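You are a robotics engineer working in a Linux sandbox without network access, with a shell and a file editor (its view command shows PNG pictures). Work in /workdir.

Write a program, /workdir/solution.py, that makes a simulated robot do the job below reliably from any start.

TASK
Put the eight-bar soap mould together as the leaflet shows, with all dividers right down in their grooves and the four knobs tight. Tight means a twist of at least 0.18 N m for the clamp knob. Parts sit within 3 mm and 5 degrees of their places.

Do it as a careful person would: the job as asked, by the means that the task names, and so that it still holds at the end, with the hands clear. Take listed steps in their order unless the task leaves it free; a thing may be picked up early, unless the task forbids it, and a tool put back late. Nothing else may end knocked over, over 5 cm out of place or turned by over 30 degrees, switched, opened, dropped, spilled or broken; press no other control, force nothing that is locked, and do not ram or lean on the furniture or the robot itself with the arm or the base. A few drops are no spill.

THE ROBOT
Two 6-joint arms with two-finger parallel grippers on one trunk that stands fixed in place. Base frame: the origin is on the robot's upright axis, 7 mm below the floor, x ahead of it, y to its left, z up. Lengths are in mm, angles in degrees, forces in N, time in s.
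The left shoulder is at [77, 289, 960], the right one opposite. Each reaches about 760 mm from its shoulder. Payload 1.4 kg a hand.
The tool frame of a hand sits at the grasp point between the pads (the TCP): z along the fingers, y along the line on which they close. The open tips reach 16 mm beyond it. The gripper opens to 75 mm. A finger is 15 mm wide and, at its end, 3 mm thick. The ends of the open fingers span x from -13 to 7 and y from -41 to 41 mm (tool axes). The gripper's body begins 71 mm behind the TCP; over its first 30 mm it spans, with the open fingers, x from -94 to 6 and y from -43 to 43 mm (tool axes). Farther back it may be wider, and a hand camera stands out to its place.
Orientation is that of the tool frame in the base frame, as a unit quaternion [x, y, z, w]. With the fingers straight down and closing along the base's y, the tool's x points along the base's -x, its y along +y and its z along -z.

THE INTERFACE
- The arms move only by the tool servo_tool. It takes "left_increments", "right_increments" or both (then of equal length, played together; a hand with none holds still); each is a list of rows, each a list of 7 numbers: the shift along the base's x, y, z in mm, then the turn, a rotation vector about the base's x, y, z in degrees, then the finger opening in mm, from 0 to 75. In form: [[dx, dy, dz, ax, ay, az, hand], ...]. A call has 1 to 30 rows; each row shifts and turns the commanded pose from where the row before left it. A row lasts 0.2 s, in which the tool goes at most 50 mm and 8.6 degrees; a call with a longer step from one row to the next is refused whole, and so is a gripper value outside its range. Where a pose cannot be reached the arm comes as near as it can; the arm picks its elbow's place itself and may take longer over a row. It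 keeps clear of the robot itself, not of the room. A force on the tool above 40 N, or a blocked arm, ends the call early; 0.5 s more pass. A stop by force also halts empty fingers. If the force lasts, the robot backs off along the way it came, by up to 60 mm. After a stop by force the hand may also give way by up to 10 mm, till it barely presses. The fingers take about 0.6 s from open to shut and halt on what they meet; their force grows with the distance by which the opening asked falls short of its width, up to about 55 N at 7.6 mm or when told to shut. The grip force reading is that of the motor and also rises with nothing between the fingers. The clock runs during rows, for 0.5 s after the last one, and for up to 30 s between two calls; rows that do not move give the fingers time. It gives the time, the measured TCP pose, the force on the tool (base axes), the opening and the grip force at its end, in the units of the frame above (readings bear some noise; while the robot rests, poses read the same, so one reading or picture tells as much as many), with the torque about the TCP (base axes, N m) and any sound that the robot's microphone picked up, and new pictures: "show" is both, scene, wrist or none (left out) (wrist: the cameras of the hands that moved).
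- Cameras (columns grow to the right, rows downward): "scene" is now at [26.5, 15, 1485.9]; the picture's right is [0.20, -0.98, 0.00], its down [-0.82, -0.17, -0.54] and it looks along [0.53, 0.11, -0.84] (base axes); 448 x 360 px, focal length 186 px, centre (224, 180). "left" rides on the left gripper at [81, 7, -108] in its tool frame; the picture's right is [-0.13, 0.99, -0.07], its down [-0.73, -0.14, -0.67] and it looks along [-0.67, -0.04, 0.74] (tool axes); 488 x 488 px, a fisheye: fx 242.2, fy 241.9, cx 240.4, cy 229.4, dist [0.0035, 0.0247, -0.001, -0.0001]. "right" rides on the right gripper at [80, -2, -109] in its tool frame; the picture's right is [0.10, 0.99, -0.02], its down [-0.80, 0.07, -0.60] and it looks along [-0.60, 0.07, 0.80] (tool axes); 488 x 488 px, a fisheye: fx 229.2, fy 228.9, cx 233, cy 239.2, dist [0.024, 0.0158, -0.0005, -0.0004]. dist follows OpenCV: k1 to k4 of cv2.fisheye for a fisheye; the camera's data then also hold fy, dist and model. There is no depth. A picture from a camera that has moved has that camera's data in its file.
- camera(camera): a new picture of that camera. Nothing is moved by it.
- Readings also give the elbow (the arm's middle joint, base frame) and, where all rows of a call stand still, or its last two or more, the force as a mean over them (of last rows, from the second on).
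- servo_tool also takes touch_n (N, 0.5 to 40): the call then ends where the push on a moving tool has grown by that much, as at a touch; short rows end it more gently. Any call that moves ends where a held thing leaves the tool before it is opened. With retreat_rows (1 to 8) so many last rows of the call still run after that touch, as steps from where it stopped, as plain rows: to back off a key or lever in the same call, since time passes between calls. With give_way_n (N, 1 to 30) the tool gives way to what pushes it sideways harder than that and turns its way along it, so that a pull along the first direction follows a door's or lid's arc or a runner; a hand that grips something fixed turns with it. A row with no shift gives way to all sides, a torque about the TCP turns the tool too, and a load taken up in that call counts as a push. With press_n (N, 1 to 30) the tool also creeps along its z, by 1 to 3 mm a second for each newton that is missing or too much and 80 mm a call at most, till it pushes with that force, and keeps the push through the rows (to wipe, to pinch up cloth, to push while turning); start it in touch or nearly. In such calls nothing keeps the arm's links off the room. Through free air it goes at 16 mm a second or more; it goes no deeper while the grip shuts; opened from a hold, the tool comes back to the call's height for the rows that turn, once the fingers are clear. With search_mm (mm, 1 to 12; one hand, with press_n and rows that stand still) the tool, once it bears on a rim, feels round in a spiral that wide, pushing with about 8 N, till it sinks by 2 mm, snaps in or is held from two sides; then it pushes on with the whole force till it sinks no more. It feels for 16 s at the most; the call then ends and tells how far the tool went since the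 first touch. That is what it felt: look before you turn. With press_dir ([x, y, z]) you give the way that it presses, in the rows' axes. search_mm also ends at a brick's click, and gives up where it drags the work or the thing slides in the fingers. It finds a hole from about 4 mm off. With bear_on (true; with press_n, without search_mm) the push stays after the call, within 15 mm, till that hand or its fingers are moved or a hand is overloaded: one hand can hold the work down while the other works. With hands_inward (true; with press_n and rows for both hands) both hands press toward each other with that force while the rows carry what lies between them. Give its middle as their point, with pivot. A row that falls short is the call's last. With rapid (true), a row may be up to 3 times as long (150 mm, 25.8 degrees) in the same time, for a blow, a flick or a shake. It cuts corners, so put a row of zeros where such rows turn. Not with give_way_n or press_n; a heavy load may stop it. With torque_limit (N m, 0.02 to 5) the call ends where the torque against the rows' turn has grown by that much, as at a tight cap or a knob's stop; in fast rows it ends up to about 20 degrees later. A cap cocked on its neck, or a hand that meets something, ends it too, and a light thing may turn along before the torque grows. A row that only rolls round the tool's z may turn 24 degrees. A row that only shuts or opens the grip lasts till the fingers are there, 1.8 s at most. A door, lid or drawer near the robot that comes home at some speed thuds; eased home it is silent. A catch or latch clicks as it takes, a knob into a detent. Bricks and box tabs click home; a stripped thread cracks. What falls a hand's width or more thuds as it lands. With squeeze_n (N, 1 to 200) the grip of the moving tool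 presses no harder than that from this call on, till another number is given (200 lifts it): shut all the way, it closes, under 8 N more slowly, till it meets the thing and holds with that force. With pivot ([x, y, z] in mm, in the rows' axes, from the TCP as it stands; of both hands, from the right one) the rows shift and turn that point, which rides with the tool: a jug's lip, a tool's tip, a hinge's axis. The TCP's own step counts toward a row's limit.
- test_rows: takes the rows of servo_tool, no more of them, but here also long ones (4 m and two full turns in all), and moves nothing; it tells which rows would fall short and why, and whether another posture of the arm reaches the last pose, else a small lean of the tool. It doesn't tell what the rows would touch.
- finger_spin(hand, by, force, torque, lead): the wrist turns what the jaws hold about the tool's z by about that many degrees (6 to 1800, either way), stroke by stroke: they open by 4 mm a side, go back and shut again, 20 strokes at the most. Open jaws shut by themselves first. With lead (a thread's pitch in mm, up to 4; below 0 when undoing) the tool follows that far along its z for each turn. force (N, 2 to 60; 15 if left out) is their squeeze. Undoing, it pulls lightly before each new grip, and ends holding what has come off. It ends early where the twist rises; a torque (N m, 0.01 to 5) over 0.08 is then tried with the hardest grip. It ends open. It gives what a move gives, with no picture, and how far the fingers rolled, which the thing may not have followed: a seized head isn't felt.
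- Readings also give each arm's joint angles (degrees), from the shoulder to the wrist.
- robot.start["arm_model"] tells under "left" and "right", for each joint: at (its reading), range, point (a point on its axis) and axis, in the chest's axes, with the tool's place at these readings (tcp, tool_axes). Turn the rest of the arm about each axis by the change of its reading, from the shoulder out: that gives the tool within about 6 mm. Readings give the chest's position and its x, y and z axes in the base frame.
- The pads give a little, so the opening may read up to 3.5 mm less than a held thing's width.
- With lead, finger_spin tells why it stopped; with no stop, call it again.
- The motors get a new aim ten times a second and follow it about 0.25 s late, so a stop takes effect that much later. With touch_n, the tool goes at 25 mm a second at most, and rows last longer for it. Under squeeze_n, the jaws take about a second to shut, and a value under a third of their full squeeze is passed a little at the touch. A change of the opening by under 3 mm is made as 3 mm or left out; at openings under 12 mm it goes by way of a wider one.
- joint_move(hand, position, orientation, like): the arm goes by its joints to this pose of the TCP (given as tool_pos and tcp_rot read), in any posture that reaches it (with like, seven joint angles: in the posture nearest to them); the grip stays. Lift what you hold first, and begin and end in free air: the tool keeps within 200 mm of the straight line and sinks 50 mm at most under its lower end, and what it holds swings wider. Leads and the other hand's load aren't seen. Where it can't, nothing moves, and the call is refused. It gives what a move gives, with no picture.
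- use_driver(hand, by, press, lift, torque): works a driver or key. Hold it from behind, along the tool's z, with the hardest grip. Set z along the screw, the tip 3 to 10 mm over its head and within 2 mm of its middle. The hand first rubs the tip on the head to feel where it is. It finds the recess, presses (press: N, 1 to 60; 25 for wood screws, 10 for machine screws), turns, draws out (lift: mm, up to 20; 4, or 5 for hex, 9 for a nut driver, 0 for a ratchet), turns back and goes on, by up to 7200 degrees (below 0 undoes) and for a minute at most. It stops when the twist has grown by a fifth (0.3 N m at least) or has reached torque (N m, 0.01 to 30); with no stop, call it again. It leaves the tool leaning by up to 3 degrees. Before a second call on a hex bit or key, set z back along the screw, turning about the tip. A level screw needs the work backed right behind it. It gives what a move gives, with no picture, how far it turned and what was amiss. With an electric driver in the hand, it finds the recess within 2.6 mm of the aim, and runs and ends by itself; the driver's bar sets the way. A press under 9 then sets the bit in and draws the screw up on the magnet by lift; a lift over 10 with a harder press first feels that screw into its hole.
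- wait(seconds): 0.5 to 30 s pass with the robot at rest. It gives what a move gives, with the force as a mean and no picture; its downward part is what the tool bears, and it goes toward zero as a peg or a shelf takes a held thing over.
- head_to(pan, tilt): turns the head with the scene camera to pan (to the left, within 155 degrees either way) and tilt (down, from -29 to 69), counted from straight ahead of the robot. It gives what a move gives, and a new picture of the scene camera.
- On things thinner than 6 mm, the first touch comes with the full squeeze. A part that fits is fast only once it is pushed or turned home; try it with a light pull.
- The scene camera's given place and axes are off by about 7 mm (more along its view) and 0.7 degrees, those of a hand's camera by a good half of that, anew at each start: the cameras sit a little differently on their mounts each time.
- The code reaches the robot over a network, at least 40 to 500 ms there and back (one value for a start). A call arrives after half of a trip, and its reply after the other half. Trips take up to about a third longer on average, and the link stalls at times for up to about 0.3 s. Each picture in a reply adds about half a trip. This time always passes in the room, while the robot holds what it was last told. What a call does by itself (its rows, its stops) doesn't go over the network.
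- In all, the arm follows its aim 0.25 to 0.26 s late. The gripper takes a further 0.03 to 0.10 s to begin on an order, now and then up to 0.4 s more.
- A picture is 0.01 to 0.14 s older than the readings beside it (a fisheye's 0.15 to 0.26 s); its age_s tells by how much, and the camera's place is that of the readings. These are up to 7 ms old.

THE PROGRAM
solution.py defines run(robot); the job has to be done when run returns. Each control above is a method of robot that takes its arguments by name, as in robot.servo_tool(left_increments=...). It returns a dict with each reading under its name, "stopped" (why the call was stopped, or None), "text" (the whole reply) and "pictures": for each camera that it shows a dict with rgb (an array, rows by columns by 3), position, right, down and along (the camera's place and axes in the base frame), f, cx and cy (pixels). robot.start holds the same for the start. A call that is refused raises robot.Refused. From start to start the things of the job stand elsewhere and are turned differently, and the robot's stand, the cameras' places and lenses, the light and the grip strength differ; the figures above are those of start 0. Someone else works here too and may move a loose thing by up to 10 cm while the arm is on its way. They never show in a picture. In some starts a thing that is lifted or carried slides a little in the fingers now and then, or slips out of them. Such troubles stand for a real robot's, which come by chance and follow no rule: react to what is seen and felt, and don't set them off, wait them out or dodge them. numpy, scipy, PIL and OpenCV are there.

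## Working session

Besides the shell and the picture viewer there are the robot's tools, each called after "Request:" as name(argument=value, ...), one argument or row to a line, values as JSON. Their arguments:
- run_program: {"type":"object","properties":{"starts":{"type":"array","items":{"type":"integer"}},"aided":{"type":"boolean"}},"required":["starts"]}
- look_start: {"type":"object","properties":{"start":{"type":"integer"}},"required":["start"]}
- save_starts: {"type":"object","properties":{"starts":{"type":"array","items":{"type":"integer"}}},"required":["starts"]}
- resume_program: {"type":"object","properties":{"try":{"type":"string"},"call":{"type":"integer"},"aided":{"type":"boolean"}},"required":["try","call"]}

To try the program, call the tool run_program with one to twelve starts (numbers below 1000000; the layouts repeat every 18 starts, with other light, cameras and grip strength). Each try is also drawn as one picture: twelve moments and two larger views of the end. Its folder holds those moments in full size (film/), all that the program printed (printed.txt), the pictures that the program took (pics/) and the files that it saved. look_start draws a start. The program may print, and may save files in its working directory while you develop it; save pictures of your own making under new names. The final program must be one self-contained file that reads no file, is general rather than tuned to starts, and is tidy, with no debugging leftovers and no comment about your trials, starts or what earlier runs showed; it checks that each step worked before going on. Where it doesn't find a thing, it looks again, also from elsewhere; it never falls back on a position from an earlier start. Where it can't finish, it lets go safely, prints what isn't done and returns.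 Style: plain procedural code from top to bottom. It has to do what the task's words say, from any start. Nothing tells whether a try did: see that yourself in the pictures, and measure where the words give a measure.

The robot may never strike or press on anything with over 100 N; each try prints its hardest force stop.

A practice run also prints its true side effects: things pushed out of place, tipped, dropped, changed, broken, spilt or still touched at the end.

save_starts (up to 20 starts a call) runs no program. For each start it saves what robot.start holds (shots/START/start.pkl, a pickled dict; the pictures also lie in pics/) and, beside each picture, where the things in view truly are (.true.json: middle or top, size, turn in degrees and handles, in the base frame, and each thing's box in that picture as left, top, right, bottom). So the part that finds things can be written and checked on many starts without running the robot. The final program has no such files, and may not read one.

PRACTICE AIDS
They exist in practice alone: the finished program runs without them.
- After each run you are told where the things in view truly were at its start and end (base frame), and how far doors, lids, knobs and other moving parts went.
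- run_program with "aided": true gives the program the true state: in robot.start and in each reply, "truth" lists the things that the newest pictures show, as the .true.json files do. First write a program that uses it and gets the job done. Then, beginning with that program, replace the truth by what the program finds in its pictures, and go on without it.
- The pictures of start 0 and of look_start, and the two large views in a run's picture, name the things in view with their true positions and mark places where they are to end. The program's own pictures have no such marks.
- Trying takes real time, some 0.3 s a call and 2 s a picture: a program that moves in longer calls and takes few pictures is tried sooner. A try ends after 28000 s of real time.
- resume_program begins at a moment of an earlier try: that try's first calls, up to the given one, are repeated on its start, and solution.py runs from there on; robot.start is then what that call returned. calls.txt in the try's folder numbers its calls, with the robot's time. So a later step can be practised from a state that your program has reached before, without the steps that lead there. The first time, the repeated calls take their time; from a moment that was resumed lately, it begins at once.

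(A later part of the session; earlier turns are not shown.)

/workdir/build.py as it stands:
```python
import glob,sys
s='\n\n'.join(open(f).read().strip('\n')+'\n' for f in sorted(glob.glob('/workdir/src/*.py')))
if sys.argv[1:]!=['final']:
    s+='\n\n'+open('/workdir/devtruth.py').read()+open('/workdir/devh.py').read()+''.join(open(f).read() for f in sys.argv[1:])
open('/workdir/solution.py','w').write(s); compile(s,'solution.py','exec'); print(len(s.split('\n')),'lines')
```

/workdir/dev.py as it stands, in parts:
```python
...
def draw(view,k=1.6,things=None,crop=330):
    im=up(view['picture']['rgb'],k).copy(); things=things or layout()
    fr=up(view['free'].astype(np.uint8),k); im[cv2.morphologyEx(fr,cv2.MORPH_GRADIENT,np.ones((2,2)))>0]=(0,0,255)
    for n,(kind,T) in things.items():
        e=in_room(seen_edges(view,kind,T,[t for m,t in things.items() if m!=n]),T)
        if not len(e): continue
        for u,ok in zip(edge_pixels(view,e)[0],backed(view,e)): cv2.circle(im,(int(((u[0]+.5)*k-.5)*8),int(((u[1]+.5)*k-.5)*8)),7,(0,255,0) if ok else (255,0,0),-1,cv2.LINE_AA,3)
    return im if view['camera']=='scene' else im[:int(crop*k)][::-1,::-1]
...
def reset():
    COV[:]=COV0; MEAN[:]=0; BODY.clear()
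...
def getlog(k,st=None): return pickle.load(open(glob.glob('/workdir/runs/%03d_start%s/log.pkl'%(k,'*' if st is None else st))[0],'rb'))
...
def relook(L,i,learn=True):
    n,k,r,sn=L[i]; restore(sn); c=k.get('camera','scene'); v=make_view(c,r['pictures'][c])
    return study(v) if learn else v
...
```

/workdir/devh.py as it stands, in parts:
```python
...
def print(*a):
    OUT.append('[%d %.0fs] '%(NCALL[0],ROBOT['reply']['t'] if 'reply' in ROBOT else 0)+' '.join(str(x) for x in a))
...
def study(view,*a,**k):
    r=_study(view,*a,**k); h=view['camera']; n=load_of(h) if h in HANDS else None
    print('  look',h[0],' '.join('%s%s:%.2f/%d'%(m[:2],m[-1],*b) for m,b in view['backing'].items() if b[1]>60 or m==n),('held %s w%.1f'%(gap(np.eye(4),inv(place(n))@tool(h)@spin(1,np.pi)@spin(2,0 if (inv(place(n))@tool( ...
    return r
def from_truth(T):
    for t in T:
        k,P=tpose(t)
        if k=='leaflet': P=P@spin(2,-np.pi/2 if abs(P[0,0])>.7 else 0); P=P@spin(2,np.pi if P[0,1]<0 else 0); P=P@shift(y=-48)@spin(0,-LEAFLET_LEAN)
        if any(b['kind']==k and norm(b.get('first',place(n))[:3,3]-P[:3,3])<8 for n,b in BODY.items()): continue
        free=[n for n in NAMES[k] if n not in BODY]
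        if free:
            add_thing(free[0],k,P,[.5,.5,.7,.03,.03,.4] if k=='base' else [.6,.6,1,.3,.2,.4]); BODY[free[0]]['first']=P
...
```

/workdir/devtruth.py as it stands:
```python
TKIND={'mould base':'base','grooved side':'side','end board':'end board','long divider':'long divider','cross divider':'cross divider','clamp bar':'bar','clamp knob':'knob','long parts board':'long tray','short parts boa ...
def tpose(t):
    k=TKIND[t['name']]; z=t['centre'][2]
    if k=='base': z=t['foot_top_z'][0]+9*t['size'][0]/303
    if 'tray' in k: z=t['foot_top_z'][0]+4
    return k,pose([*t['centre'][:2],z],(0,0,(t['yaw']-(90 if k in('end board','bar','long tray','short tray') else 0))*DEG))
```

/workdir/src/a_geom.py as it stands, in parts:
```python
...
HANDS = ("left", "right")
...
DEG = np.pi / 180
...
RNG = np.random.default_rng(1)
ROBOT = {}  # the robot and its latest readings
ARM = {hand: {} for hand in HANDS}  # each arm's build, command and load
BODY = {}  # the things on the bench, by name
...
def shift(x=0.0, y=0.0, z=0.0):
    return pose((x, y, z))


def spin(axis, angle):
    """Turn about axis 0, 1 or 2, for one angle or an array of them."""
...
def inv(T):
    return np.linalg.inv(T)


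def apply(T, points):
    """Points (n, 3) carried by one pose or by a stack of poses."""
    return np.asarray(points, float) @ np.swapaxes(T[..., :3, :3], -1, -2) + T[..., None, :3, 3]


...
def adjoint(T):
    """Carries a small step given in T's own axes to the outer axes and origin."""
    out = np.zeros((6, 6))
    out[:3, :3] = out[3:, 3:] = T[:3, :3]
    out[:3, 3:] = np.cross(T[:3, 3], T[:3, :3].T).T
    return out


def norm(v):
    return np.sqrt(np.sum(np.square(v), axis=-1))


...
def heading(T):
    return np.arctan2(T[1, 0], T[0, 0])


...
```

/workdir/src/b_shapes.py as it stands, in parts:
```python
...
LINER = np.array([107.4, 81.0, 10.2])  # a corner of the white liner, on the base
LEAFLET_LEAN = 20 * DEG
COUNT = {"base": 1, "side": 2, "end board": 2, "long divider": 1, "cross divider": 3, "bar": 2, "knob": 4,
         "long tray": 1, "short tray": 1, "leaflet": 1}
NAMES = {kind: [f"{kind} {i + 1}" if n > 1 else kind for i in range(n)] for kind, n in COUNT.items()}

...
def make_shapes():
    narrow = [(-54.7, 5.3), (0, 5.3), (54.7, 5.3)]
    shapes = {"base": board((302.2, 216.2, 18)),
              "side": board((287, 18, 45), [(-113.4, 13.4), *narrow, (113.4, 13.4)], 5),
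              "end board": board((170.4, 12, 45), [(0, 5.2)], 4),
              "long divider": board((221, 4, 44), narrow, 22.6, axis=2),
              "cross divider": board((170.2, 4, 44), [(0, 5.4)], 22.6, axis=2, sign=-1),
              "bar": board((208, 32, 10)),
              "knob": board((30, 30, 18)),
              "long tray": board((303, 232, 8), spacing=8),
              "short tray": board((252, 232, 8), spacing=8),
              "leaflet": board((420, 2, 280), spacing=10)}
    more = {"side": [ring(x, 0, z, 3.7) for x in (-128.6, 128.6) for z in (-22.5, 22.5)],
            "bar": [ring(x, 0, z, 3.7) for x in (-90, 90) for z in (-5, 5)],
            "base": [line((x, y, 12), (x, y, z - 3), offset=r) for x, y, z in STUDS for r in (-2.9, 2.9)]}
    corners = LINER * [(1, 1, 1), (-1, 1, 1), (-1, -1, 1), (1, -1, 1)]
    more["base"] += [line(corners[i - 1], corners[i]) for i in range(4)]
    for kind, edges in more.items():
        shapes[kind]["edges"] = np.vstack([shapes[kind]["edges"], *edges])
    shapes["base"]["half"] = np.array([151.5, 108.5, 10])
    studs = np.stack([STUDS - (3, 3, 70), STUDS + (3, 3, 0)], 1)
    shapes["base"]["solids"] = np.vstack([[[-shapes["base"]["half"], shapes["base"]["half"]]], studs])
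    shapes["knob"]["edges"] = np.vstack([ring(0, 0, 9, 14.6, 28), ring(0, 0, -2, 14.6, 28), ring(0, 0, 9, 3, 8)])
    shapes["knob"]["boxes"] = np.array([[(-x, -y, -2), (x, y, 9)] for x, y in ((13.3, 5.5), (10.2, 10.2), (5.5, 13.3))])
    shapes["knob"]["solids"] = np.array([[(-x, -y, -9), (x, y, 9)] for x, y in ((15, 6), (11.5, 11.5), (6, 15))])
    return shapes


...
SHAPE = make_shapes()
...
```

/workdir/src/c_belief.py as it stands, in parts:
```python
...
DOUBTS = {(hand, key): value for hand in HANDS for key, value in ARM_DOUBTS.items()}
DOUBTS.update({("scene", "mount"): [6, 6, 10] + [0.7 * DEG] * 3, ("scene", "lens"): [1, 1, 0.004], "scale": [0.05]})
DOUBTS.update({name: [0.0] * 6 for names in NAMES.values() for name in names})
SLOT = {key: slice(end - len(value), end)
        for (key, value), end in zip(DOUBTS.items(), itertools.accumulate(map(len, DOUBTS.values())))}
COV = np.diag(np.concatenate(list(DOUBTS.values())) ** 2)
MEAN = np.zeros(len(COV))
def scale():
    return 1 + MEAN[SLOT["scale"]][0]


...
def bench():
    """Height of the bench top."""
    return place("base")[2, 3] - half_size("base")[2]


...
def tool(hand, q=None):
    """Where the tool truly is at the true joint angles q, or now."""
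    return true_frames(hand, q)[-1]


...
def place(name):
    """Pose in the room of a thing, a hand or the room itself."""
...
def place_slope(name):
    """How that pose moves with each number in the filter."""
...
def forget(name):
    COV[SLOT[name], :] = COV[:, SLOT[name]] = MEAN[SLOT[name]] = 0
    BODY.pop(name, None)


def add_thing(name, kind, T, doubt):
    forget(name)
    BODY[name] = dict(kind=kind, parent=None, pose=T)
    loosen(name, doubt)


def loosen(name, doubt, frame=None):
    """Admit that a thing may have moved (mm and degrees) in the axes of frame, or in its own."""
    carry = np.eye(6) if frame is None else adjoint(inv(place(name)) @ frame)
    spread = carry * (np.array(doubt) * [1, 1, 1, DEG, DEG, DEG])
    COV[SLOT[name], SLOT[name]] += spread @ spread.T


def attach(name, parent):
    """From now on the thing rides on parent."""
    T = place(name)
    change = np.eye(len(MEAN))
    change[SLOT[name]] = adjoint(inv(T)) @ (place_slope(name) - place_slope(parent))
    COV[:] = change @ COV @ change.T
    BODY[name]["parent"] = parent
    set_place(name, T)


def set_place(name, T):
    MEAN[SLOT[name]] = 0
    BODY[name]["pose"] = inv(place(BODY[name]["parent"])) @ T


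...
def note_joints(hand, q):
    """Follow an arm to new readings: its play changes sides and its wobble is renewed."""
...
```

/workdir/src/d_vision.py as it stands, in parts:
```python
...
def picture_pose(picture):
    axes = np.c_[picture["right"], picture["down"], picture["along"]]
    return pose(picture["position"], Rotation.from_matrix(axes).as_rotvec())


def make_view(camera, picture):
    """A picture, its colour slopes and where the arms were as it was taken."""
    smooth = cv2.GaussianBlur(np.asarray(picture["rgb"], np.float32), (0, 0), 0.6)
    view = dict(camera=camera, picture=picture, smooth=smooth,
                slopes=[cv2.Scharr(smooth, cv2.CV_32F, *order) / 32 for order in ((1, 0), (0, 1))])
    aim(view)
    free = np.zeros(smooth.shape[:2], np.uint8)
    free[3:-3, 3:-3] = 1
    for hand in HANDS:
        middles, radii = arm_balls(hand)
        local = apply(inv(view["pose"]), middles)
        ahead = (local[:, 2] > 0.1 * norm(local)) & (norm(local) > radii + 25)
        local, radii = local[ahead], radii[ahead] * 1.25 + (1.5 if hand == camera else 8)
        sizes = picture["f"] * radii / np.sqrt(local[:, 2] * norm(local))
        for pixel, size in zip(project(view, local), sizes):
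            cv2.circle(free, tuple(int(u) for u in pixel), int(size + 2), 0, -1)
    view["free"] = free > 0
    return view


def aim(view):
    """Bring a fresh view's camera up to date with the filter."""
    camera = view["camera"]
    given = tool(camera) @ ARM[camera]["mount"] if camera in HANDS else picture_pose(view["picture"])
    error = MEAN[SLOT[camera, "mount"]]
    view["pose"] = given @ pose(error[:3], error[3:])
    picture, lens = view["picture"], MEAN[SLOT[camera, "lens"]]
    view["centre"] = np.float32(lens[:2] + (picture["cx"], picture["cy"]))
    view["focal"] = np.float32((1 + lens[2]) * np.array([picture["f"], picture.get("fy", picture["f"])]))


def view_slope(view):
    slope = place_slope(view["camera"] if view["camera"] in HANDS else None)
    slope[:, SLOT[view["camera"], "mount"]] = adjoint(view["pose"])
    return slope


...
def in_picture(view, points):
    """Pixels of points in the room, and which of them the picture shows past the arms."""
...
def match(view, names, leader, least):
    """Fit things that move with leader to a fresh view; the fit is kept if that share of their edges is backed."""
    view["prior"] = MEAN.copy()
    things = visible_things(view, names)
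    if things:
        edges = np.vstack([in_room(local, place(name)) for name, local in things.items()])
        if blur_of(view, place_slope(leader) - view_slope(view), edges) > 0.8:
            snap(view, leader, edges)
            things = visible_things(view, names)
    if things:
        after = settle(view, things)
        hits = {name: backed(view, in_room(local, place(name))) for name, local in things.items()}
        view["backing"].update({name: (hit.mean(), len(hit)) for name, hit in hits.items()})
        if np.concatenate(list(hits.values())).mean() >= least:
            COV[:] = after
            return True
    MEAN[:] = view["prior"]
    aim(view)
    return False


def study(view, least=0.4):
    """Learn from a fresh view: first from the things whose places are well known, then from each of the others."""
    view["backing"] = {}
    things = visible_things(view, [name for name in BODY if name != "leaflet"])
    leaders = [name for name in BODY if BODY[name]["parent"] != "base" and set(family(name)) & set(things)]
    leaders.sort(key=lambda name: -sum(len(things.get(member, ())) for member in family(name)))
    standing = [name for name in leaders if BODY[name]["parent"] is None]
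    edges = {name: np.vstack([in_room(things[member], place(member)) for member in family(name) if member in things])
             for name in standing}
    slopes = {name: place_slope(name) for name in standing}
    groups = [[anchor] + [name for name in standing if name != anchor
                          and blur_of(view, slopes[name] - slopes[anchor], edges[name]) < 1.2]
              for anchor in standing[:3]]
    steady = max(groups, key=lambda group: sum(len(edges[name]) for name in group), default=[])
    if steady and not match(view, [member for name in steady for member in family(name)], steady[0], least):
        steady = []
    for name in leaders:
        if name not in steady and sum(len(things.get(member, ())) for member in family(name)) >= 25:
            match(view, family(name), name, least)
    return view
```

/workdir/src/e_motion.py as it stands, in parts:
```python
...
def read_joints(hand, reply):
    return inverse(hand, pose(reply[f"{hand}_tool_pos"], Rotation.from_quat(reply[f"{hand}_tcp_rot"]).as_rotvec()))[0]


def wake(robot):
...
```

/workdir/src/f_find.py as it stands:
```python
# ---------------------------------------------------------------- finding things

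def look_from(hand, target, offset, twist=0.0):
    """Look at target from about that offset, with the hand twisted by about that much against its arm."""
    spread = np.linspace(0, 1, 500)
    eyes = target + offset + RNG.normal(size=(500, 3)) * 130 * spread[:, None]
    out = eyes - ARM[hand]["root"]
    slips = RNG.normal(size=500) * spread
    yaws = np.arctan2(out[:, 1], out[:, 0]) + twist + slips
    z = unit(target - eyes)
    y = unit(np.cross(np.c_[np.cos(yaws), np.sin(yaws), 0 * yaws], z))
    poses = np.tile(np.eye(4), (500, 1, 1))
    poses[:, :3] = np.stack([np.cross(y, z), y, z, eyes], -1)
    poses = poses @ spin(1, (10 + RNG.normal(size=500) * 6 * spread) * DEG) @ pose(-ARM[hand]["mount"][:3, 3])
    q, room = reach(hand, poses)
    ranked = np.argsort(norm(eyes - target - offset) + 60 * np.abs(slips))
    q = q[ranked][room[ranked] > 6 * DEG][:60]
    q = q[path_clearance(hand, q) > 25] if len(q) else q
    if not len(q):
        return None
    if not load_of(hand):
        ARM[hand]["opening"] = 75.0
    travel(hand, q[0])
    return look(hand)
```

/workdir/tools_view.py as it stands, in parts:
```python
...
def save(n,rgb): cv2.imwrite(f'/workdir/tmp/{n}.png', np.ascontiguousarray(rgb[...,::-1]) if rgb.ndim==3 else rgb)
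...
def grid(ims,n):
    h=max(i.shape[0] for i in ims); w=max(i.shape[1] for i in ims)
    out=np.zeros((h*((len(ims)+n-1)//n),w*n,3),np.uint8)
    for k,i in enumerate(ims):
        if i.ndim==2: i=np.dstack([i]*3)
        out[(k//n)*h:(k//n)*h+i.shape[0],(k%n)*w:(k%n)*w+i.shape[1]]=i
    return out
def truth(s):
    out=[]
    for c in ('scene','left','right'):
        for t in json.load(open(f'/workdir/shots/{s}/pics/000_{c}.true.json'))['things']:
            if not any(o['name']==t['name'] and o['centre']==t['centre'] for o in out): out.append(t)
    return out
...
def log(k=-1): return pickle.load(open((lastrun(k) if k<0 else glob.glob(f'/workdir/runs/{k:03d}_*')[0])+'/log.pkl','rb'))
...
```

View /workdir/tmp/a.png

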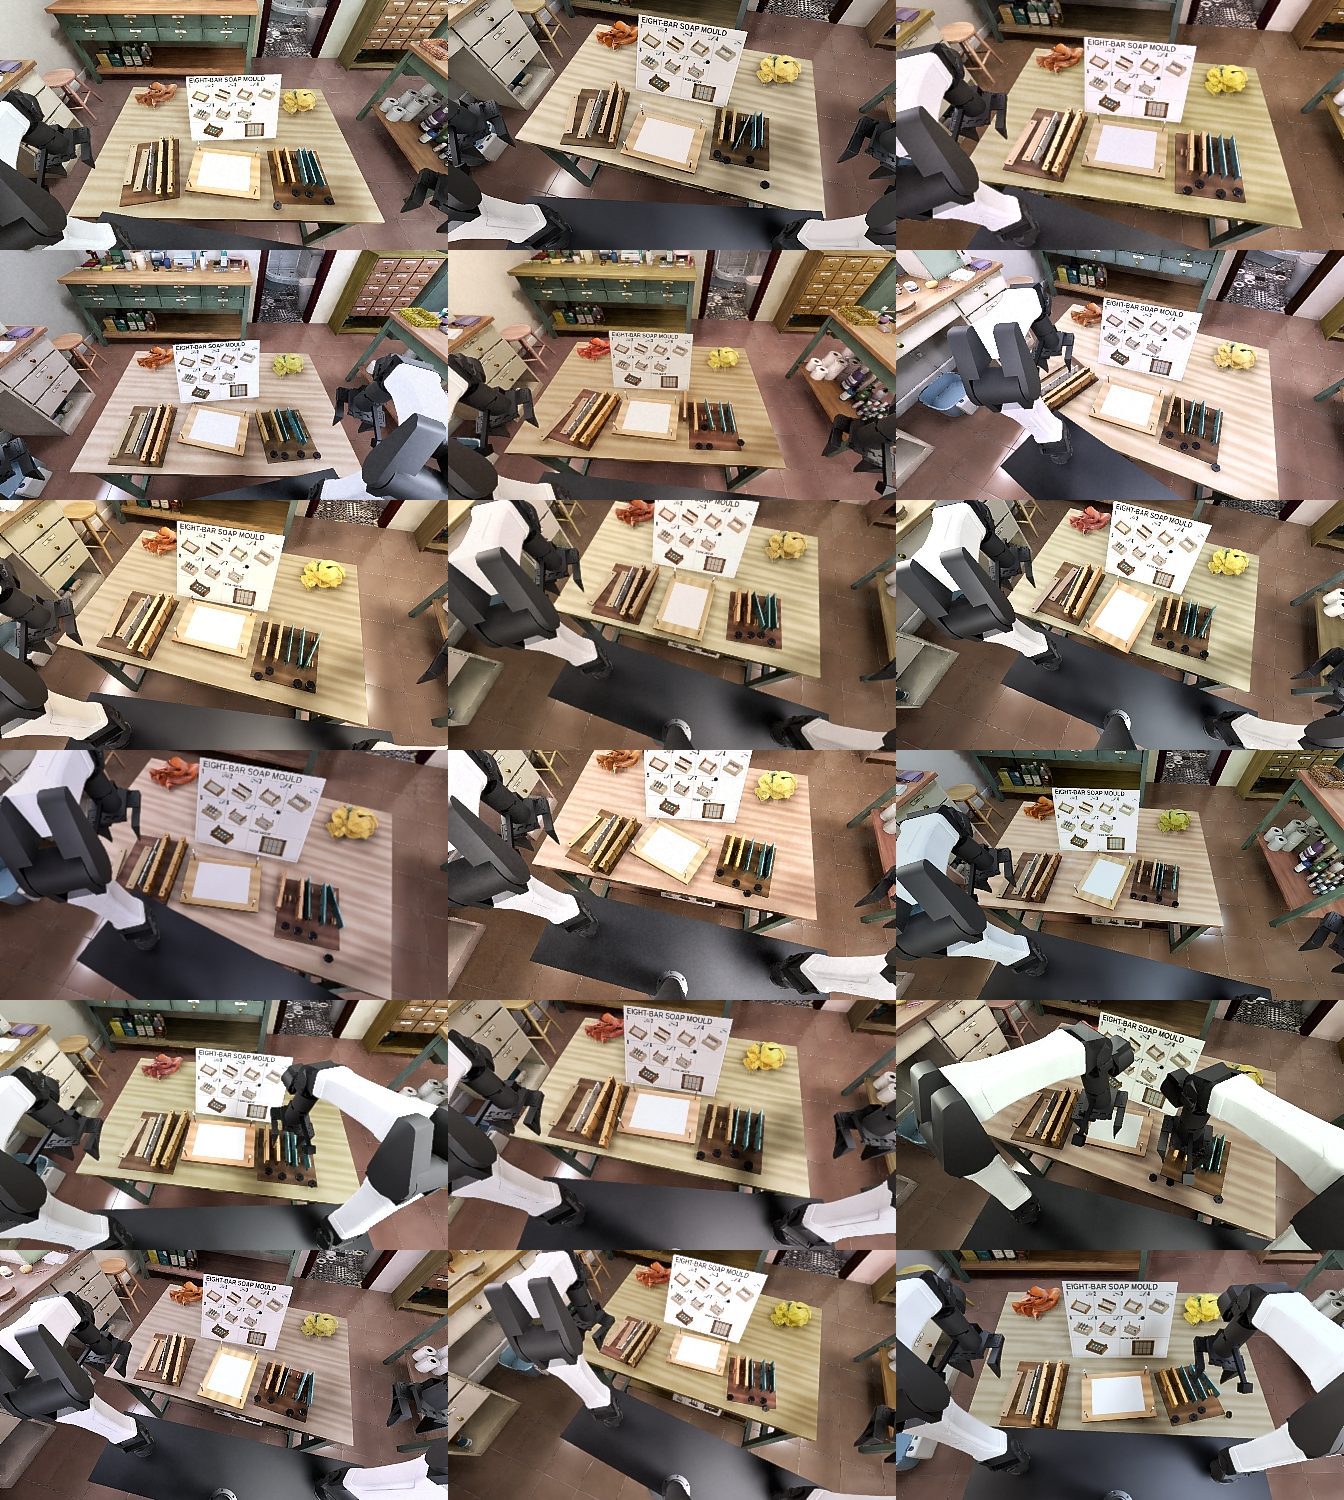

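```bash
cd /workdir && python - <<'E'
import re
def sub(f,a,b,n=1):
    s=open(f).read(); assert s.count(a)>=1,(f,a); open(f,'w').write(s.replace(a,b,n))
sub('src/c_belief.py','''DOUBTS.update({name: [0.0] * 6 for names in NAMES.values() for name in names})
''','''DOUBTS.update({name: [0.0] * 6 for names in NAMES.values() for name in names})
DOUBTS.update({("kept view", i): [0.0] * 6 for i in range(5)})
''')
sub('src/c_belief.py','''def attach(name, parent):
    """From now on the thing rides on parent."""
    T = place(name)
    change = np.eye(len(MEAN))
    change[SLOT[name]] = adjoint(inv(T)) @ (place_slope(name) - place_slope(parent))
    COV[:] = change @ COV @ change.T
''','''def redefine(key, slope):
    """Let a slot of the filter stand for the error that has this slope."""
    change = np.eye(len(MEAN))
    change[SLOT[key]] = slope
    COV[:] = change @ COV @ change.T
    MEAN[SLOT[key]] = 0


def attach(name, parent):
    """From now on the thing rides on parent."""
    T = place(name)
    redefine(name, adjoint(inv(T)) @ (place_slope(name) - place_slope(parent)))
''')
sub('src/d_vision.py','''    """Bring a fresh view's camera up to date with the filter."""
    camera = view["camera"]
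    given = tool(camera) @ ARM[camera]["mount"] if camera in HANDS else picture_pose(view["picture"])
    error = MEAN[SLOT[camera, "mount"]]
''','''    """Bring the camera of a fresh or kept view up to date with the filter."""
    camera = view["camera"]
    given = view["given"] if "given" in view else tool(camera) @ ARM[camera]["mount"]
    error = MEAN[view["slot"]]
''')
sub('src/d_vision.py','''    slope = place_slope(view["camera"] if view["camera"] in HANDS else None)
    slope[:, SLOT[view["camera"], "mount"]] = adjoint(view["pose"])
    return slope
''','''    slope = place_slope(None if "given" in view else view["camera"])
    slope[:, view["slot"]] = adjoint(view["pose"])
    return slope


def keep(view, number):
    """Give a fresh view a slot in the filter, so that it stays of use when the arm has moved on."""
    redefine(("kept view", number), adjoint(inv(view["pose"])) @ view_slope(view))
    view.update(given=view["pose"], slot=SLOT["kept view", number])
    return view
''')
sub('src/d_vision.py','''    view = dict(camera=camera, picture=picture, smooth=smooth,
                slopes=[cv2.Scharr(smooth, cv2.CV_32F, *order) / 32 for order in ((1, 0), (0, 1))])
''','''    view = dict(camera=camera, picture=picture, smooth=smooth, slot=SLOT[camera, "mount"], backing={},
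                slopes=[cv2.Scharr(smooth, cv2.CV_32F, *order) / 32 for order in ((1, 0), (0, 1))])
    if camera not in HANDS:
        view["given"] = picture_pose(picture)
''')
sub('src/d_vision.py','''    view["backing"] = {}
    things = visible''','''    things = visible''')
open('src/f_find.py','a').write('''

def lattice(xs, ys, zs):
    return np.array(list(itertools.product(xs, ys, zs)), float)


def frame_points(x, y, z=0.0):
    """Points along the four sides of a level rectangle with that corner."""
    steps = np.linspace(-0.85, 0.85, 6)
    return np.vstack([lattice(steps * x, (-y, y), [z]), lattice((-x, x), steps * y, [z])])


def best_stance(view, shade, inner, outer, low, high, strict):
    """The level pose between low and high (x, y, z, heading) at which inner points outshine outer ones the most."""
    points = np.vstack([inner, outer])
    draws = RNG.uniform(low, high, (12000, 4))
    for age in range(5):
        poses = spin(2, draws[:, 3])
        poses[:, :3, 3] = draws[:, :3]
        pixels, shown = in_picture(view, apply(poses, points))
        values = cv2.remap(shade, np.float32(pixels), None, cv2.INTER_LINEAR)
        values = np.where(shown, values, np.median(values, 1)[:, None])
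        inside, outside = values[:, :len(inner)], values[:, len(inner):]
        merit = inside.mean(1) - outside.mean(1) - strict * (inside.std(1) + outside.std(1))
        best = np.argsort(-merit)[:60]
        draws = np.repeat(draws[best], 30, 0)
        draws = np.clip(draws + RNG.normal(size=draws.shape) * [12, 12, 0, 0.1] * 0.55 ** age, low, high)
    return poses[best[0]], merit[best[0]]


def find_furnishings(view):
    """Find the base by its white liner, the trays by their dark wood and the leaflet by its white margin."""
    red, _, blue = cv2.split(np.log(view["smooth"] + 20))
    T, merit = best_stance(view, 2 * blue - red, np.vstack([frame_points(90, 65, 10), frame_points(45, 30, 10)]),
                           frame_points(130, 96, 10), (200, -350, 750, 0), (700, 450, 750, np.pi), 1.0)
    if merit < 0.05:
        return False
    add_thing("base", "base", T, [12, 12, 15, 0.05, 0.05, 3])
    x, y, z = T[:3, 3]
    for name, side in (("long tray", 1), ("short tray", -1)):
        half, (near, far) = SHAPE[name]["half"][:2], sorted((y + side * 200, y + side * 500))
        T, _ = best_stance(view, -red, frame_points(*half - 14), frame_points(*half + 14),
                           (x - 220, near, z, -0.7), (x + 220, far, z, 0.7), 0.3)
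        add_thing(name, name, place("base") @ shift(z=-6), [0] * 6, "base")
        set_place(name, shift(z=-6) @ T)
        loosen(name, [12, 12, 0.4, 0.05, 0.05, 4])
        attach(name, None)
    sheet = shift(z=SHAPE["leaflet"]["half"][2] * np.cos(LEAFLET_LEAN) - 10) @ spin(0, -LEAFLET_LEAN)
    inner, outer = (apply(sheet @ spin(0, np.pi / 2), frame_points(210 + d, 140 + d)) for d in (-14, 14))
    T, _ = best_stance(view, blue, inner, outer, (x + 120, y - 300, z, -2.3), (x + 450, y + 300, z, -0.8), 0.0)
    add_thing("leaflet", "leaflet", T @ sheet, [0] * 6)
    return True
''')
sub('src/c_belief.py','''def add_thing(name, kind, T, doubt):
    forget(name)
    BODY[name] = dict(kind=kind, parent=None, pose=T)
    loosen(name, doubt)
''','''def add_thing(name, kind, T, doubt, anchor=None):
    """Take note of a thing at T, which is known to within doubt against anchor."""
    forget(name)
    BODY[name] = dict(kind=kind, parent=anchor, pose=inv(place(anchor)) @ T)
    loosen(name, doubt)
    attach(name, None)
''')
sub('src/f_find.py','''        add_thing(name, name, place("base") @ shift(z=-6), [0] * 6, "base")
        set_place(name, shift(z=-6) @ T)
        loosen(name, [12, 12, 0.4, 0.05, 0.05, 4])
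        attach(name, None)
''','''        add_thing(name, name, shift(z=-6) @ T, [12, 12, 0.4, 0.05, 0.05, 4], "base")
''')
open('dev.py','a').write('''def sub(f,a,b,n=1):
    f=glob.glob('/workdir/src/%s*'%f)[0] if len(f)==1 else f
    s=open(f).read(); assert s.count(a)>=1,(f,a); open(f,'w').write(s.replace(a,b,n))
def alltruth(L,upto=40):
    out=[]
    for e in L[:upto]:
        for t in e[2].get('truth',[]):
            if not any(o['name']==t['name'] and norm(np.subtract(o['centre'],t['centre']))<6 for o in out): out.append(t)
    return out
def replay(L):
    """yields (i,camera,picture) while following the readings"""
    class R: start=L[0][2]
    reset(); wake(R)
    for i,e in enumerate(L):
        n,k,r=e[:3]
        if n=='servo_tool':
            ROBOT['reply']=r
            for h in HANDS: note_joints(h,read_joints(h,r)); ARM[h]['width']=r[h+'_grip_width']
        if n=='camera': yield i,k['camera'],r['pictures'][k['camera']]
SETS=[(13,s) for s in (180,181,183,184,185,188,189,190,194,195)]+[(12,0),(12,1),(12,2)]
''')
E
cat > ed.py <<'E'
import glob
def sub(f,a,b,n=1):
    f=glob.glob('/workdir/src/%s*'%f)[0] if len(f)==1 else f
    s=open(f).read(); assert s.count(a)>=1,(f,a); open(f,'w').write(s.replace(a,b,n))
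def put(f,text):
    """replace (or append) top-level functions by name"""
    import re
    f=glob.glob('/workdir/src/%s*'%f)[0]; s=open(f).read().rstrip('\n')+'\n\n\n'; last=None
    for blk in text.strip('\n').split('\n\n\n'):
        m=re.match(r'def (\w+)\(',blk); k=s.find('\ndef %s('%m.group(1)) if m else -1
        if k>=0: e=s.find('\n\n\n',k+1); s=s[:k+1]+blk+s[e:]; last=k+1+len(blk)+3
        else:
            p=len(s) if last is None else last; s=s[:p]+blk+'\n\n\n'+s[p:]; last=p+len(blk)+3
    open(f,'w').write(s.rstrip('\n')+'\n')
def drop(f,*names):
    f=glob.glob('/workdir/src/%s*'%f)[0]; s=open(f).read().rstrip('\n')+'\n\n\n'
    for n in names:
        k=s.index('\ndef %s('%n); e=s.find('\n\n\n',k+1); s=s[:k+1]+s[e+3:]
    open(f,'w').write(s.rstrip('\n')+'\n')
E
python - <<'E'
from dev import *
print(ARM)
ims=[]
for k,st in SETS+[(13,187),(13,193)]:
    L=getlog(k,st); TT={tpose(t)[0]:(tpose(t)[1],t) for t in alltruth(L,28)}
    i,c,p=next(replay(L)); v=make_view(c,p); t0=time.time(); ok=find_furnishings(v); o=[]
    for n in BODY:
        if n in TT:
            d=place(n)[:3,3]-TT[n][0][:3,3]; a=((heading(place(n))-heading(TT[n][0]))/DEG+45)%90-45
            o.append('%s %s %.0f'%(n[:5],np.round(d),a))
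    print(st,ok,'%.1fs'%(time.time()-t0),o,TT['leaflet'][1]['size'])
    ims.append(draw(v,1)[40:290])
print(ARM['left']['limits']/DEG)
save('a',grid(ims,3))
E
```

```text
{'left': {}, 'right': {}}
180 True 0.5s ['base [ 7.  5. -6.] -3', 'long  [ 12. -10.  -7.] -4', 'short [-6.  0. -7.] 2', 'leafl [-49. 259.  -7.] 15'] [420.0, 193.0, 265.0]
181 True 0.4s ['base [15.  7. -3.] -1', 'long  [15.  2. -4.] 5', 'short [ 4. 13. -4.] 3', 'leafl [76. 59. -5.] -17'] [420.0, 193.0, 265.0]
183 True 0.4s ['base [ 9.  6. -4.] -2', 'long  [ 10. -12.  -5.] 2', 'short [ 8.  7. -5.] 4', 'leafl [15.  5. -5.] -1'] [420.0, 193.0, 265.0]
184 True 0.5s ['base [0. 8. 5.] 1', 'long  [ 5. -8.  4.] 1', 'short [ 6. 19.  4.] 7', 'leafl [13.  7.  3.] -0'] [420.0, 193.0, 265.0]
185 True 0.4s ['base [ 8. 24. 11.] -2', 'long  [ 7. 17. 10.] 1', 'short [-1. 21. 10.] 5', 'leafl [69. 65.  9.] -2'] [420.0, 193.0, 265.0]
188 True 0.4s ['base [-4. -0. -0.] -2', 'long  [ -0. -19.  -1.] -0', 'short [-23.   4.  -1.] 3', 'leafl [79. 34. -2.] -4'] [420.0, 193.0, 265.0]
189 True 0.5s ['base [14.  5. -1.] 1', 'long  [11. -9. -2.] -5', 'short [14.  1. -2.] -3', 'leafl [56. 36. -3.] -0'] [420.0, 193.0, 265.0]
190 True 0.4s ['base [ 8. 12. -8.] 0', 'long  [ 3. -2. -8.] -4', 'short [-4. 13. -8.] -1', 'leafl [33. 15. -9.] -2'] [420.0, 193.0, 265.0]
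194 True 0.4s ['base [-10.  10.   4.] 1', 'long  [-9. -4.  3.] 4', 'short [-11.  17.   3.] 1', 'leafl [11. 13.  2.] 3'] [420.0, 193.0, 265.0]
195 True 0.4s ['base [-22.  10.  -7.] -1', 'long  [-28.  -0.  -8.] 1', 'short [-23.   5.  -8.] 3', 'leafl [-16.   7.  -9.] -3'] [420.0, 193.0, 265.0]
0 True 0.4s ['base [12. 14. -6.] -2', 'long  [10. -2. -7.] -1', 'short [-2. 12. -7.] 1', 'leafl [-46. 255.  -7.] 16'] [420.0, 193.0, 265.0]
1 True 0.4s ['base [15. -1. -3.] -1', 'long  [11. -6. -4.] 5', 'short [ 5.  1. -4.] 4', 'leafl [52. 38. -5.] -9'] [420.0, 193.0, 265.0]
2 True 0.3s ['base [14. -5.  2.] 0', 'long  [-16.  57.   1.] -1', 'short [10. -8.  1.] -0', 'leafl [ 52. 114.  -0.] -0'] [420.0, 193.0, 265.0]Traceback (most recent call last):
  File "<stdin>", line 11, in <module>
KeyError: 'leaflet'
```

```bash
cd /workdir && python - <<'E'
from ed import *
sub('b','LEAFLET_LEAN = 20','LEAFLET_LEAN = 35'); sub('b','(420, 2, 280)','(420, 2, 315)')
sub('f','frame_points(210 + d, 140 + d)','frame_points(210 + d, 157 + d)')
sub('devh.py','P=P@shift(y=-48)@spin','P=P@spin')
E
cat > t_scene.py <<'E'
from dev import *
ims=[]
for k,st in SETS+[(13,187),(13,193)]:
    L=getlog(k,st); TT={tpose(t)[0]:(tpose(t)[1],t) for t in alltruth(L,28)}
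    i,c,p=next(replay(L)); v=make_view(c,p); t0=time.time(); ok=find_furnishings(v); o=[]
    for n in BODY:
        if n in TT:
            d=place(n)[:3,3]-TT[n][0][:3,3]; a=((heading(place(n))-heading(TT[n][0]))/DEG+45)%90-45
            o.append('%s %s %.0f'%(n[:5],np.round(d[:2]),a))
    print(st,ok,'%.1fs'%(time.time()-t0),o)
    ims.append(draw(v,1)[40:290])
print(ARM['left']['limits'].T/DEG)
save('a',grid(ims[::2][:6],3))
E
python t_scene.py
```

```text
180 True 0.5s ['base [7. 5.] -3', 'long  [ 12. -10.] -4', 'short [-6.  0.] 2', 'leafl [8. 2.] -4']
181 True 0.4s ['base [15.  7.] -1', 'long  [15.  2.] 5', 'short [ 4. 13.] 3', 'leafl [19. 14.] 1']
183 True 0.6s ['base [9. 6.] -2', 'long  [ 10. -12.] 2', 'short [8. 7.] 4', 'leafl [14.  6.] 0']
184 True 0.5s ['base [0. 8.] 1', 'long  [ 5. -8.] 1', 'short [ 6. 19.] 7', 'leafl [-0.  9.] -1']
185 True 0.4s ['base [ 8. 24.] -2', 'long  [ 7. 17.] 1', 'short [-1. 21.] 5', 'leafl [10. 23.] 8']
188 True 0.4s ['base [-4. -0.] -2', 'long  [ -0. -19.] -0', 'short [-23.   4.] 3', 'leafl [ 0. -1.] -0']
189 True 0.4s ['base [14.  5.] 1', 'long  [11. -9.] -5', 'short [14.  1.] -3', 'leafl [16.  8.] -3']
190 True 0.4s ['base [ 8. 12.] 0', 'long  [ 3. -2.] -4', 'short [-4. 13.] -1', 'leafl [ 1. 15.] -3']
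194 True 0.4s ['base [-10.  10.] 1', 'long  [-9. -4.] 4', 'short [-11.  17.] 1', 'leafl [-12.   9.] -1']
195 True 0.4s ['base [-22.  10.] -1', 'long  [-28.  -0.] 1', 'short [-23.   5.] 3', 'leafl [-20.  11.] -1']
0 True 0.4s ['base [12. 14.] -2', 'long  [10. -2.] -1', 'short [-2. 12.] 1', 'leafl [-37. 161.] 8']
1 True 0.4s ['base [15. -1.] -1', 'long  [11. -6.] 5', 'short [5. 1.] 4', 'leafl [14.  8.] -2']
2 True 0.4s ['base [14. -5.] 0', 'long  [-16.  57.] -1', 'short [10. -8.] -0', 'leafl [  5. 161.] 3']
187 True 0.4s ['base [0. 5.] -0', 'long  [-5. 12.] -2']
193 True 0.5s ['base [-4. -2.] -1', 'long  [-6. -7.] 0', 'leafl [-18.   3.] 1']
[[-148.    -88.    -60.25 -178.    -88.   -118.  ]
 [ 173.    118.     85.     -2.     88.    118.  ]]
```

View /workdir/tmp/a.png

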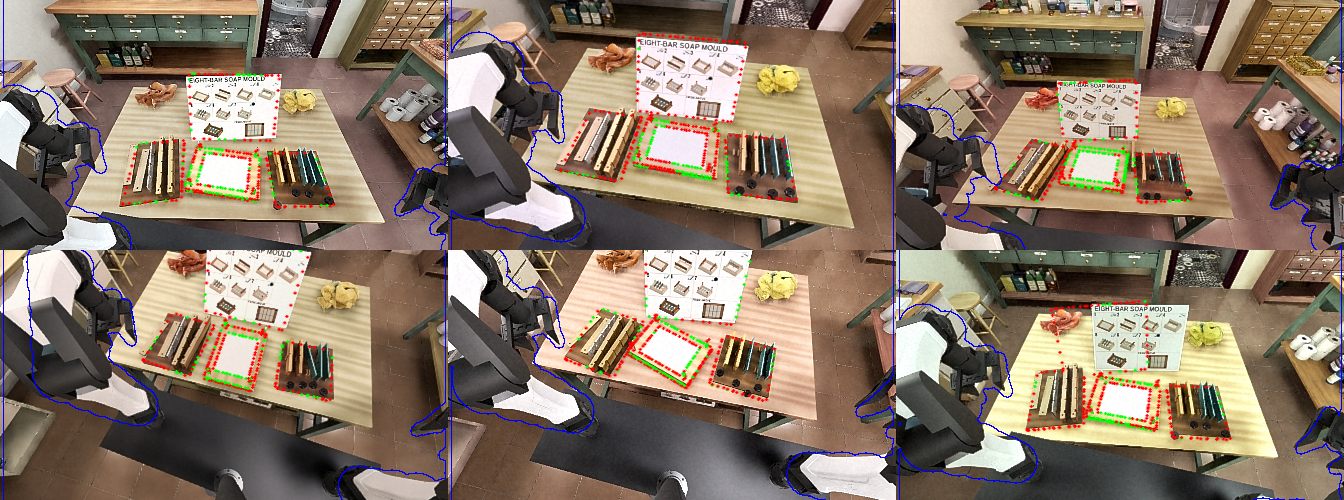

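```bash
cd /workdir && python - <<'E'
from ed import *
drop('f','find_furnishings')
put('f','''
def best_stance(view, shade, inner, outer, low, high):
    """The level pose between low and high (x, y, z, heading) at which inner points outshine outer ones most often."""
    draws = RNG.uniform(low, high, (12000, 4))
    for age in range(6):
        poses = spin(2, draws[:, 3])
        poses[:, :3, 3] = draws[:, :3]
        pixels, shown = in_picture(view, apply(poses, np.vstack([inner, outer])))
        inside, outside = np.split(cv2.remap(shade, np.float32(pixels), None, cv2.INTER_LINEAR), 2, 1)
        merit = np.mean((inside - outside) / (np.abs(inside - outside) + 0.15) * shown[:, :len(inner)], 1)
        best = np.argsort(-merit)[:60]
        draws = np.repeat(draws[best], 30, 0)
        draws = np.clip(draws + RNG.normal(size=draws.shape) * [12, 12, 0, 0.1] * 0.55 ** age, low, high)
    return poses[best[0]], merit[best[0]]


def shades(view):
    """How white and how dark each pixel is."""
    red, _, blue = cv2.split(np.log(view["smooth"] + 20))
    return 2 * blue - red, -red - blue


def find_base(view):
    """Find the base by its white liner in the scene picture."""
    T, merit = best_stance(view, shades(view)[0], np.vstack([frame_points(92, 67, 10), frame_points(50, 35, 10)]),
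                           np.vstack([frame_points(123, 94, 10), frame_points(133, 96, 10)]),
                           (200, -350, 750, 0), (700, 450, 750, np.pi))
    if merit > 0.3:
        add_thing("base", "base", T, [14, 14, 15, 0.05, 0.05, 3])
    return merit


def find_furnishings(view):
    """Find the dark trays beside the base and the white leaflet behind it in the scene picture."""
    white, dark = shades(view)
    x, y, z = *place("base")[:2, 3], bench()
    for name, side in (("long tray", 1), ("short tray", -1)):
        half, (near, far) = SHAPE[name]["half"] * scale(), sorted((y + side * 200, y + side * 500))
        T, _ = best_stance(view, dark, frame_points(*half[:2] - 9, 2 * half[2]), frame_points(*half[:2] + 10),
                           (x - 220, near, z, -0.7), (x + 220, far, z, 0.7))
        add_thing(name, name, shift(z=half[2]) @ T, [7, 7, 0.3, 0.03, 0.03, 2.5], "base")
    wide, _, high = SHAPE["leaflet"]["half"]
    sheet = shift(z=high * np.cos(LEAFLET_LEAN)) @ spin(0, -LEAFLET_LEAN)
    inner, outer = (apply(sheet @ spin(0, np.pi / 2), frame_points(wide + d, high + d)) for d in (-12, 12))
    T, _ = best_stance(view, white, inner, outer, (x + 120, y - 300, z, -2.3), (x + 450, y + 300, z, -0.8))
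    add_thing("leaflet", "leaflet", T @ sheet, [0] * 6)
''')
sub('t_scene.py','ok=find_furnishings(v)','ok=round(find_base(v),2); find_furnishings(v)')
E
python t_scene.py
cat > t_al.py <<'E'
from dev import *
for k,st in SETS[:10]:
    L=getlog(k,st); TR=alltruth(L); TT={tpose(t)[0]:tpose(t)[1] for t in TR}; o=[]; S=TR[0]['size'][0]/303
    for j,(i,c,p) in enumerate(replay(L)):
        v=make_view(c,p)
        if j==0: sv=v; find_base(v); continue
        study(v); o.append('/'.join('%.0f'%(10*b[0]) for b in v['backing'].values()))
        if j==3:
            match(sv,['base'],'base',.3); find_furnishings(sv)
            o.append('[s%.3f z%.1f sc%.2f]'%(scale()-S,bench()-TR[0]['foot_top_z'][0],sv['backing']['base'][0]))
    print(st,' '.join(o),'s%.3f'%(scale()-S),[np.round(place(n)[:3,3]-TT[n][:3,3]).tolist() for n in BODY])
E
python t_al.py
```

```text
180 0.83 0.6s ['base [7. 4.] -2', 'long  [12. -9.] -5', 'short [ 6. -9.] 0', 'leafl [-0. -3.] -1']
181 0.83 0.5s ['base [16.  8.] -1', 'long  [11.  9.] 0', 'short [14. 12.] 0', 'leafl [ 9. 14.] -1']
183 0.83 0.4s ['base [11.  5.] -1', 'long  [ 23. -20.] -3', 'short [14. 14.] -0', 'leafl [5. 3.] 1']
184 0.84 0.4s ['base [ 1. 11.] 3', 'long  [ 8. 14.] 1', 'short [10. 12.] -2', 'leafl [2. 9.] -2']
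185 0.83 0.4s ['base [ 8. 23.] -2', 'long  [ 9. 21.] 1', 'short [ 3. 23.] 4', 'leafl [ 5. 20.] 2']
188 0.82 0.4s ['base [-6. -1.] -1', 'long  [ 2. -8.] 3', 'short [-2. -7.] 1', 'leafl [-1. -0.] -1']
189 0.84 0.4s ['base [11. -0.] 0', 'long  [11. -5.] -7', 'short [23. -6.] 1', 'leafl [ 4. -4.] 5']
190 0.81 0.4s ['base [ 6. 14.] -1', 'long  [-14.  -6.] -3', 'short [-7. 12.] 6', 'leafl [-1. 15.] -3']
194 0.81 0.4s ['base [-15.   9.] 2', 'long  [-16.  -9.] -5', 'short [-4.  7.] -0', 'leafl [-12.   9.] -0']
195 0.85 0.4s ['base [-18.   9.] -4', 'long  [-23.   1.] 1', 'short [-21.   5.] 3', 'leafl [-25.   9.] -1']
0 0.85 0.5s ['base [13.  8.] -1', 'long  [17. 11.] 2', 'short [14.  3.] 0', 'leafl [12.  3.] -2']
1 0.85 0.4s ['base [15. -0.] -1', 'long  [10.  2.] 0', 'short [12.  2.] 2', 'leafl [7. 8.] 0']
2 0.83 0.4s ['base [ 7. -3.] -1', 'long  [ 51. -93.] -39', 'short [20.  1.] 0', 'leafl [13. -7.] -1']
187 0.8 0.4s ['base [-6.  6.] 1', 'long  [-1. 17.] -2']
193 0.87 0.4s ['base [-9. -5.] 1', 'long  [-8. -7.] -1', 'leafl [-14.   1.] -2']
[[-148.    -88.    -60.25 -178.    -88.   -118.  ]
 [ 173.    118.     85.     -2.     88.    118.  ]]
180 9 8 9 [s-0.004 z0.9 sc0.81] 9/8/7 8/6/7 8/5 8/8/8 8/8/6 9/8/10 8/7/8 10/10 9/7 8/5 7/6 7/3/5 7/6 s-0.000 [[6.0, -9.0, 7.0], [13.0, -10.0, 6.0], [-3.0, -11.0, 6.0], [-5.0, -7.0, -2.0]]
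181 9 8 9 [s-0.001 z-6.5 sc0.83] 7/8/6 8/7/4 9/8 7/8 8/7 9/7/6 8/6/7 8/9 8/5 7/4 5/4 7/5/7 5/5 s-0.002 [[-4.0, -1.0, 5.0], [-4.0, -1.0, 4.0], [-5.0, -1.0, 4.0], [4.0, 6.0, -10.0]]
183 6 5 9 [s-0.000 z6.2 sc0.91] 8/5 9/4 8/4 5/9 9/7 9/6/7 9/6/0 10/8 9/3 8/4 3/5 9/7/3 8/2 s0.001 [[2.0, -2.0, 5.0], [4.0, -39.0, 4.0], [-1.0, -3.0, 4.0], [-6.0, -5.0, 3.0]]
184 9 8 9 [s-0.010 z2.5 sc0.86] 9/8 8/7 7/6 7/8 8/7 9/6 9/3/7 9/4/8 8/7/2 8/7/4 6 7/7 8/2 s-0.001 [[-0.0, 4.0, 3.0], [-4.0, 4.0, 2.0], [2.0, 3.0, 3.0], [-7.0, 6.0, -1.0]]
185 9 8 9 [s0.012 z-4.6 sc0.87] 8/7/4 8/8/6 8/7 8/8 8/6 9/6/2 9/3/3 10/4 9/4 3/9 3 8/4/6 6/3 s0.002 [[-2.0, -6.0, 5.0], [0.0, -15.0, 4.0], [-6.0, -6.0, 3.0], [-9.0, 4.0, -9.0]]
188 9 9 9 [s0.001 z2.5 sc0.87] 8/8/4 8/7/5 8/7 8/6 8/6/6 9/7/8 8/8/8 10/9 8/8 7/5 7 8/7/5 8/3 s0.001 [[0.0, 5.0, 4.0], [-4.0, 6.0, 3.0], [3.0, 3.0, 3.0], [7.0, 5.0, -1.0]]
189 6 7 8 [s-0.008 z-2.2 sc0.81] 5/8/4 6/6/5 8 8/9 6/4/7 9/8/3 8/6/5 9/9 8/6 8/4 6 7/5/7 6/4 s-0.004 [[-2.0, 5.0, 2.0], [-10.0, 3.0, 1.0], [3.0, 7.0, 1.0], [-3.0, -1.0, -6.0]]
190 8 8 9 [s-0.023 z1.0 sc0.83] 8/8/3 8/7/4 8/7 8/6 7/5/2 8/7/0 9/6/1 9/9 8/2 7/4 5 6/2/5 6/1 s-0.005 [[-1.0, -3.0, 6.0], [2.0, -19.0, 6.0], [-4.0, -4.0, 5.0], [-18.0, 4.0, -3.0]]
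194 9 9 9 [s-0.013 z-0.4 sc0.87] 9/8/3 8/7/4 9 8/8 5/8/5 9/6/7 9/6/7 9/8/8 8/8 9/6 7/7 8/7/6 8/3 s-0.000 [[-10.0, -1.0, 5.0], [-10.0, -1.0, 4.0], [-11.0, -2.0, 3.0], [-20.0, 5.0, -4.0]]
195 9 8 8 [s0.012 z1.0 sc0.75] 8/6 8/8/3 5/7 8/8 8/7/7 9/6/6 9/6/8 9/8 8/7 5 6 7/5/4 5 s0.006 [[-3.0, 11.0, 3.0], [-13.0, 11.0, 2.0], [4.0, 10.0, 1.0], [-3.0, 15.0, -3.0]]
```

```bash
cd /workdir && python - <<'E'
from dev import *
for st in (0,1,2,3,10,15,20,21):
    T=truth(st); S=T[0]['size'][0]/303
    print(st,round(S,3),[(t['name'][:5],np.round(np.array(t['size'])/S).tolist()) for t in T if 'parts' in t['name']])
print([t for t in truth(2) if 'knob' in t['name']][-1])
sub('d','''[name for name in BODY if name != "leaflet"]''','''[name for name in BODY if name not in FURNISHINGS]''')
sub('b','''NAMES = {''','''FURNISHINGS = ("long tray", "short tray", "leaflet")
NAMES = {''')
E
cat > t_al.py <<'E'
from dev import *
for k,st in SETS[:10]:
    L=getlog(k,st); TR=alltruth(L); TT={tpose(t)[0]:tpose(t)[1] for t in TR}; o=[]; S=TR[0]['size'][0]/303; P={}
    for j,(i,c,p) in enumerate(replay(L)):
        v=make_view(c,p)
        if j==0: sv=v; find_base(v); continue
        study(v); P[i]=(inv(place('base'))@v['pose'],v['backing'].get('base',(0,0)),c,place('base'))
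    for j,i in enumerate(P):
        if j%8<3: continue
        v=relook(L,i); B=place('base'); c=place('long tray' if P[i][2]=='left' else 'short tray')[:3,3]
        if B[:3,0]@P[i][3][:3,0]<0: B=B@spin(2,np.pi)
        d=apply(inv(B@P[i][0]),[c])-apply(inv(v['pose']),[c]); o.append('%.1f,%.1f(%d)'%(norm(d[0,:2]),abs(d[0,2]),P[i][1][1]))
    print(st,' '.join(o))
E
python t_al.py
```

```text
0 1.0 [('long ', [232.0, 303.0, 24.0])]
1 0.967 [('long ', [233.0, 303.0, 24.0])]
2 0.954 [('short', [232.0, 253.0, 24.0])]
3 1.026 [('long ', [233.0, 303.0, 24.0])]
10 1.073 [('short', [232.0, 253.0, 24.0])]
15 0.957 [('long ', [232.0, 303.0, 24.0])]
20 0.954 [('long ', [232.0, 303.0, 24.0])]
21 1.026 [('long ', [233.0, 303.0, 24.0])]
{'name': 'clamp knob', 'centre': [276.0, -417.0, 751.0], 'size': [29.0, 29.0, 17.0], 'yaw': -70.0, 'tilt': 41, 'foot_top_z': [730.0, 771.0], 'box': [338, 214, 346, 222]}Traceback (most recent call last):
  File "/workdir/t_al.py", line 10, in <module>
    v=relook(L,i); B=place('base'); c=place('long tray' if P[i][2]=='left' else 'short tray')[:3,3]
  File "/workdir/dev.py", line 47, in relook
    n,k,r,sn=L[i]; restore(sn); c=k.get('camera','scene'); v=make_view(c,r['pictures'][c])
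                   ~~~~~~~^^^^
  File "/workdir/dev.py", line 23, in restore
    s=pickle.loads(zlib.decompress(b)); MEAN[:]=s['MEAN']; COV[:]=s['COV']; BODY.clear(); BODY.update(s['BODY']); ROBOT.update(s['ROBOT'])
                                        ~~~~^^^
ValueError: could not broadcast input array from shape (190,) into shape (220,)
```

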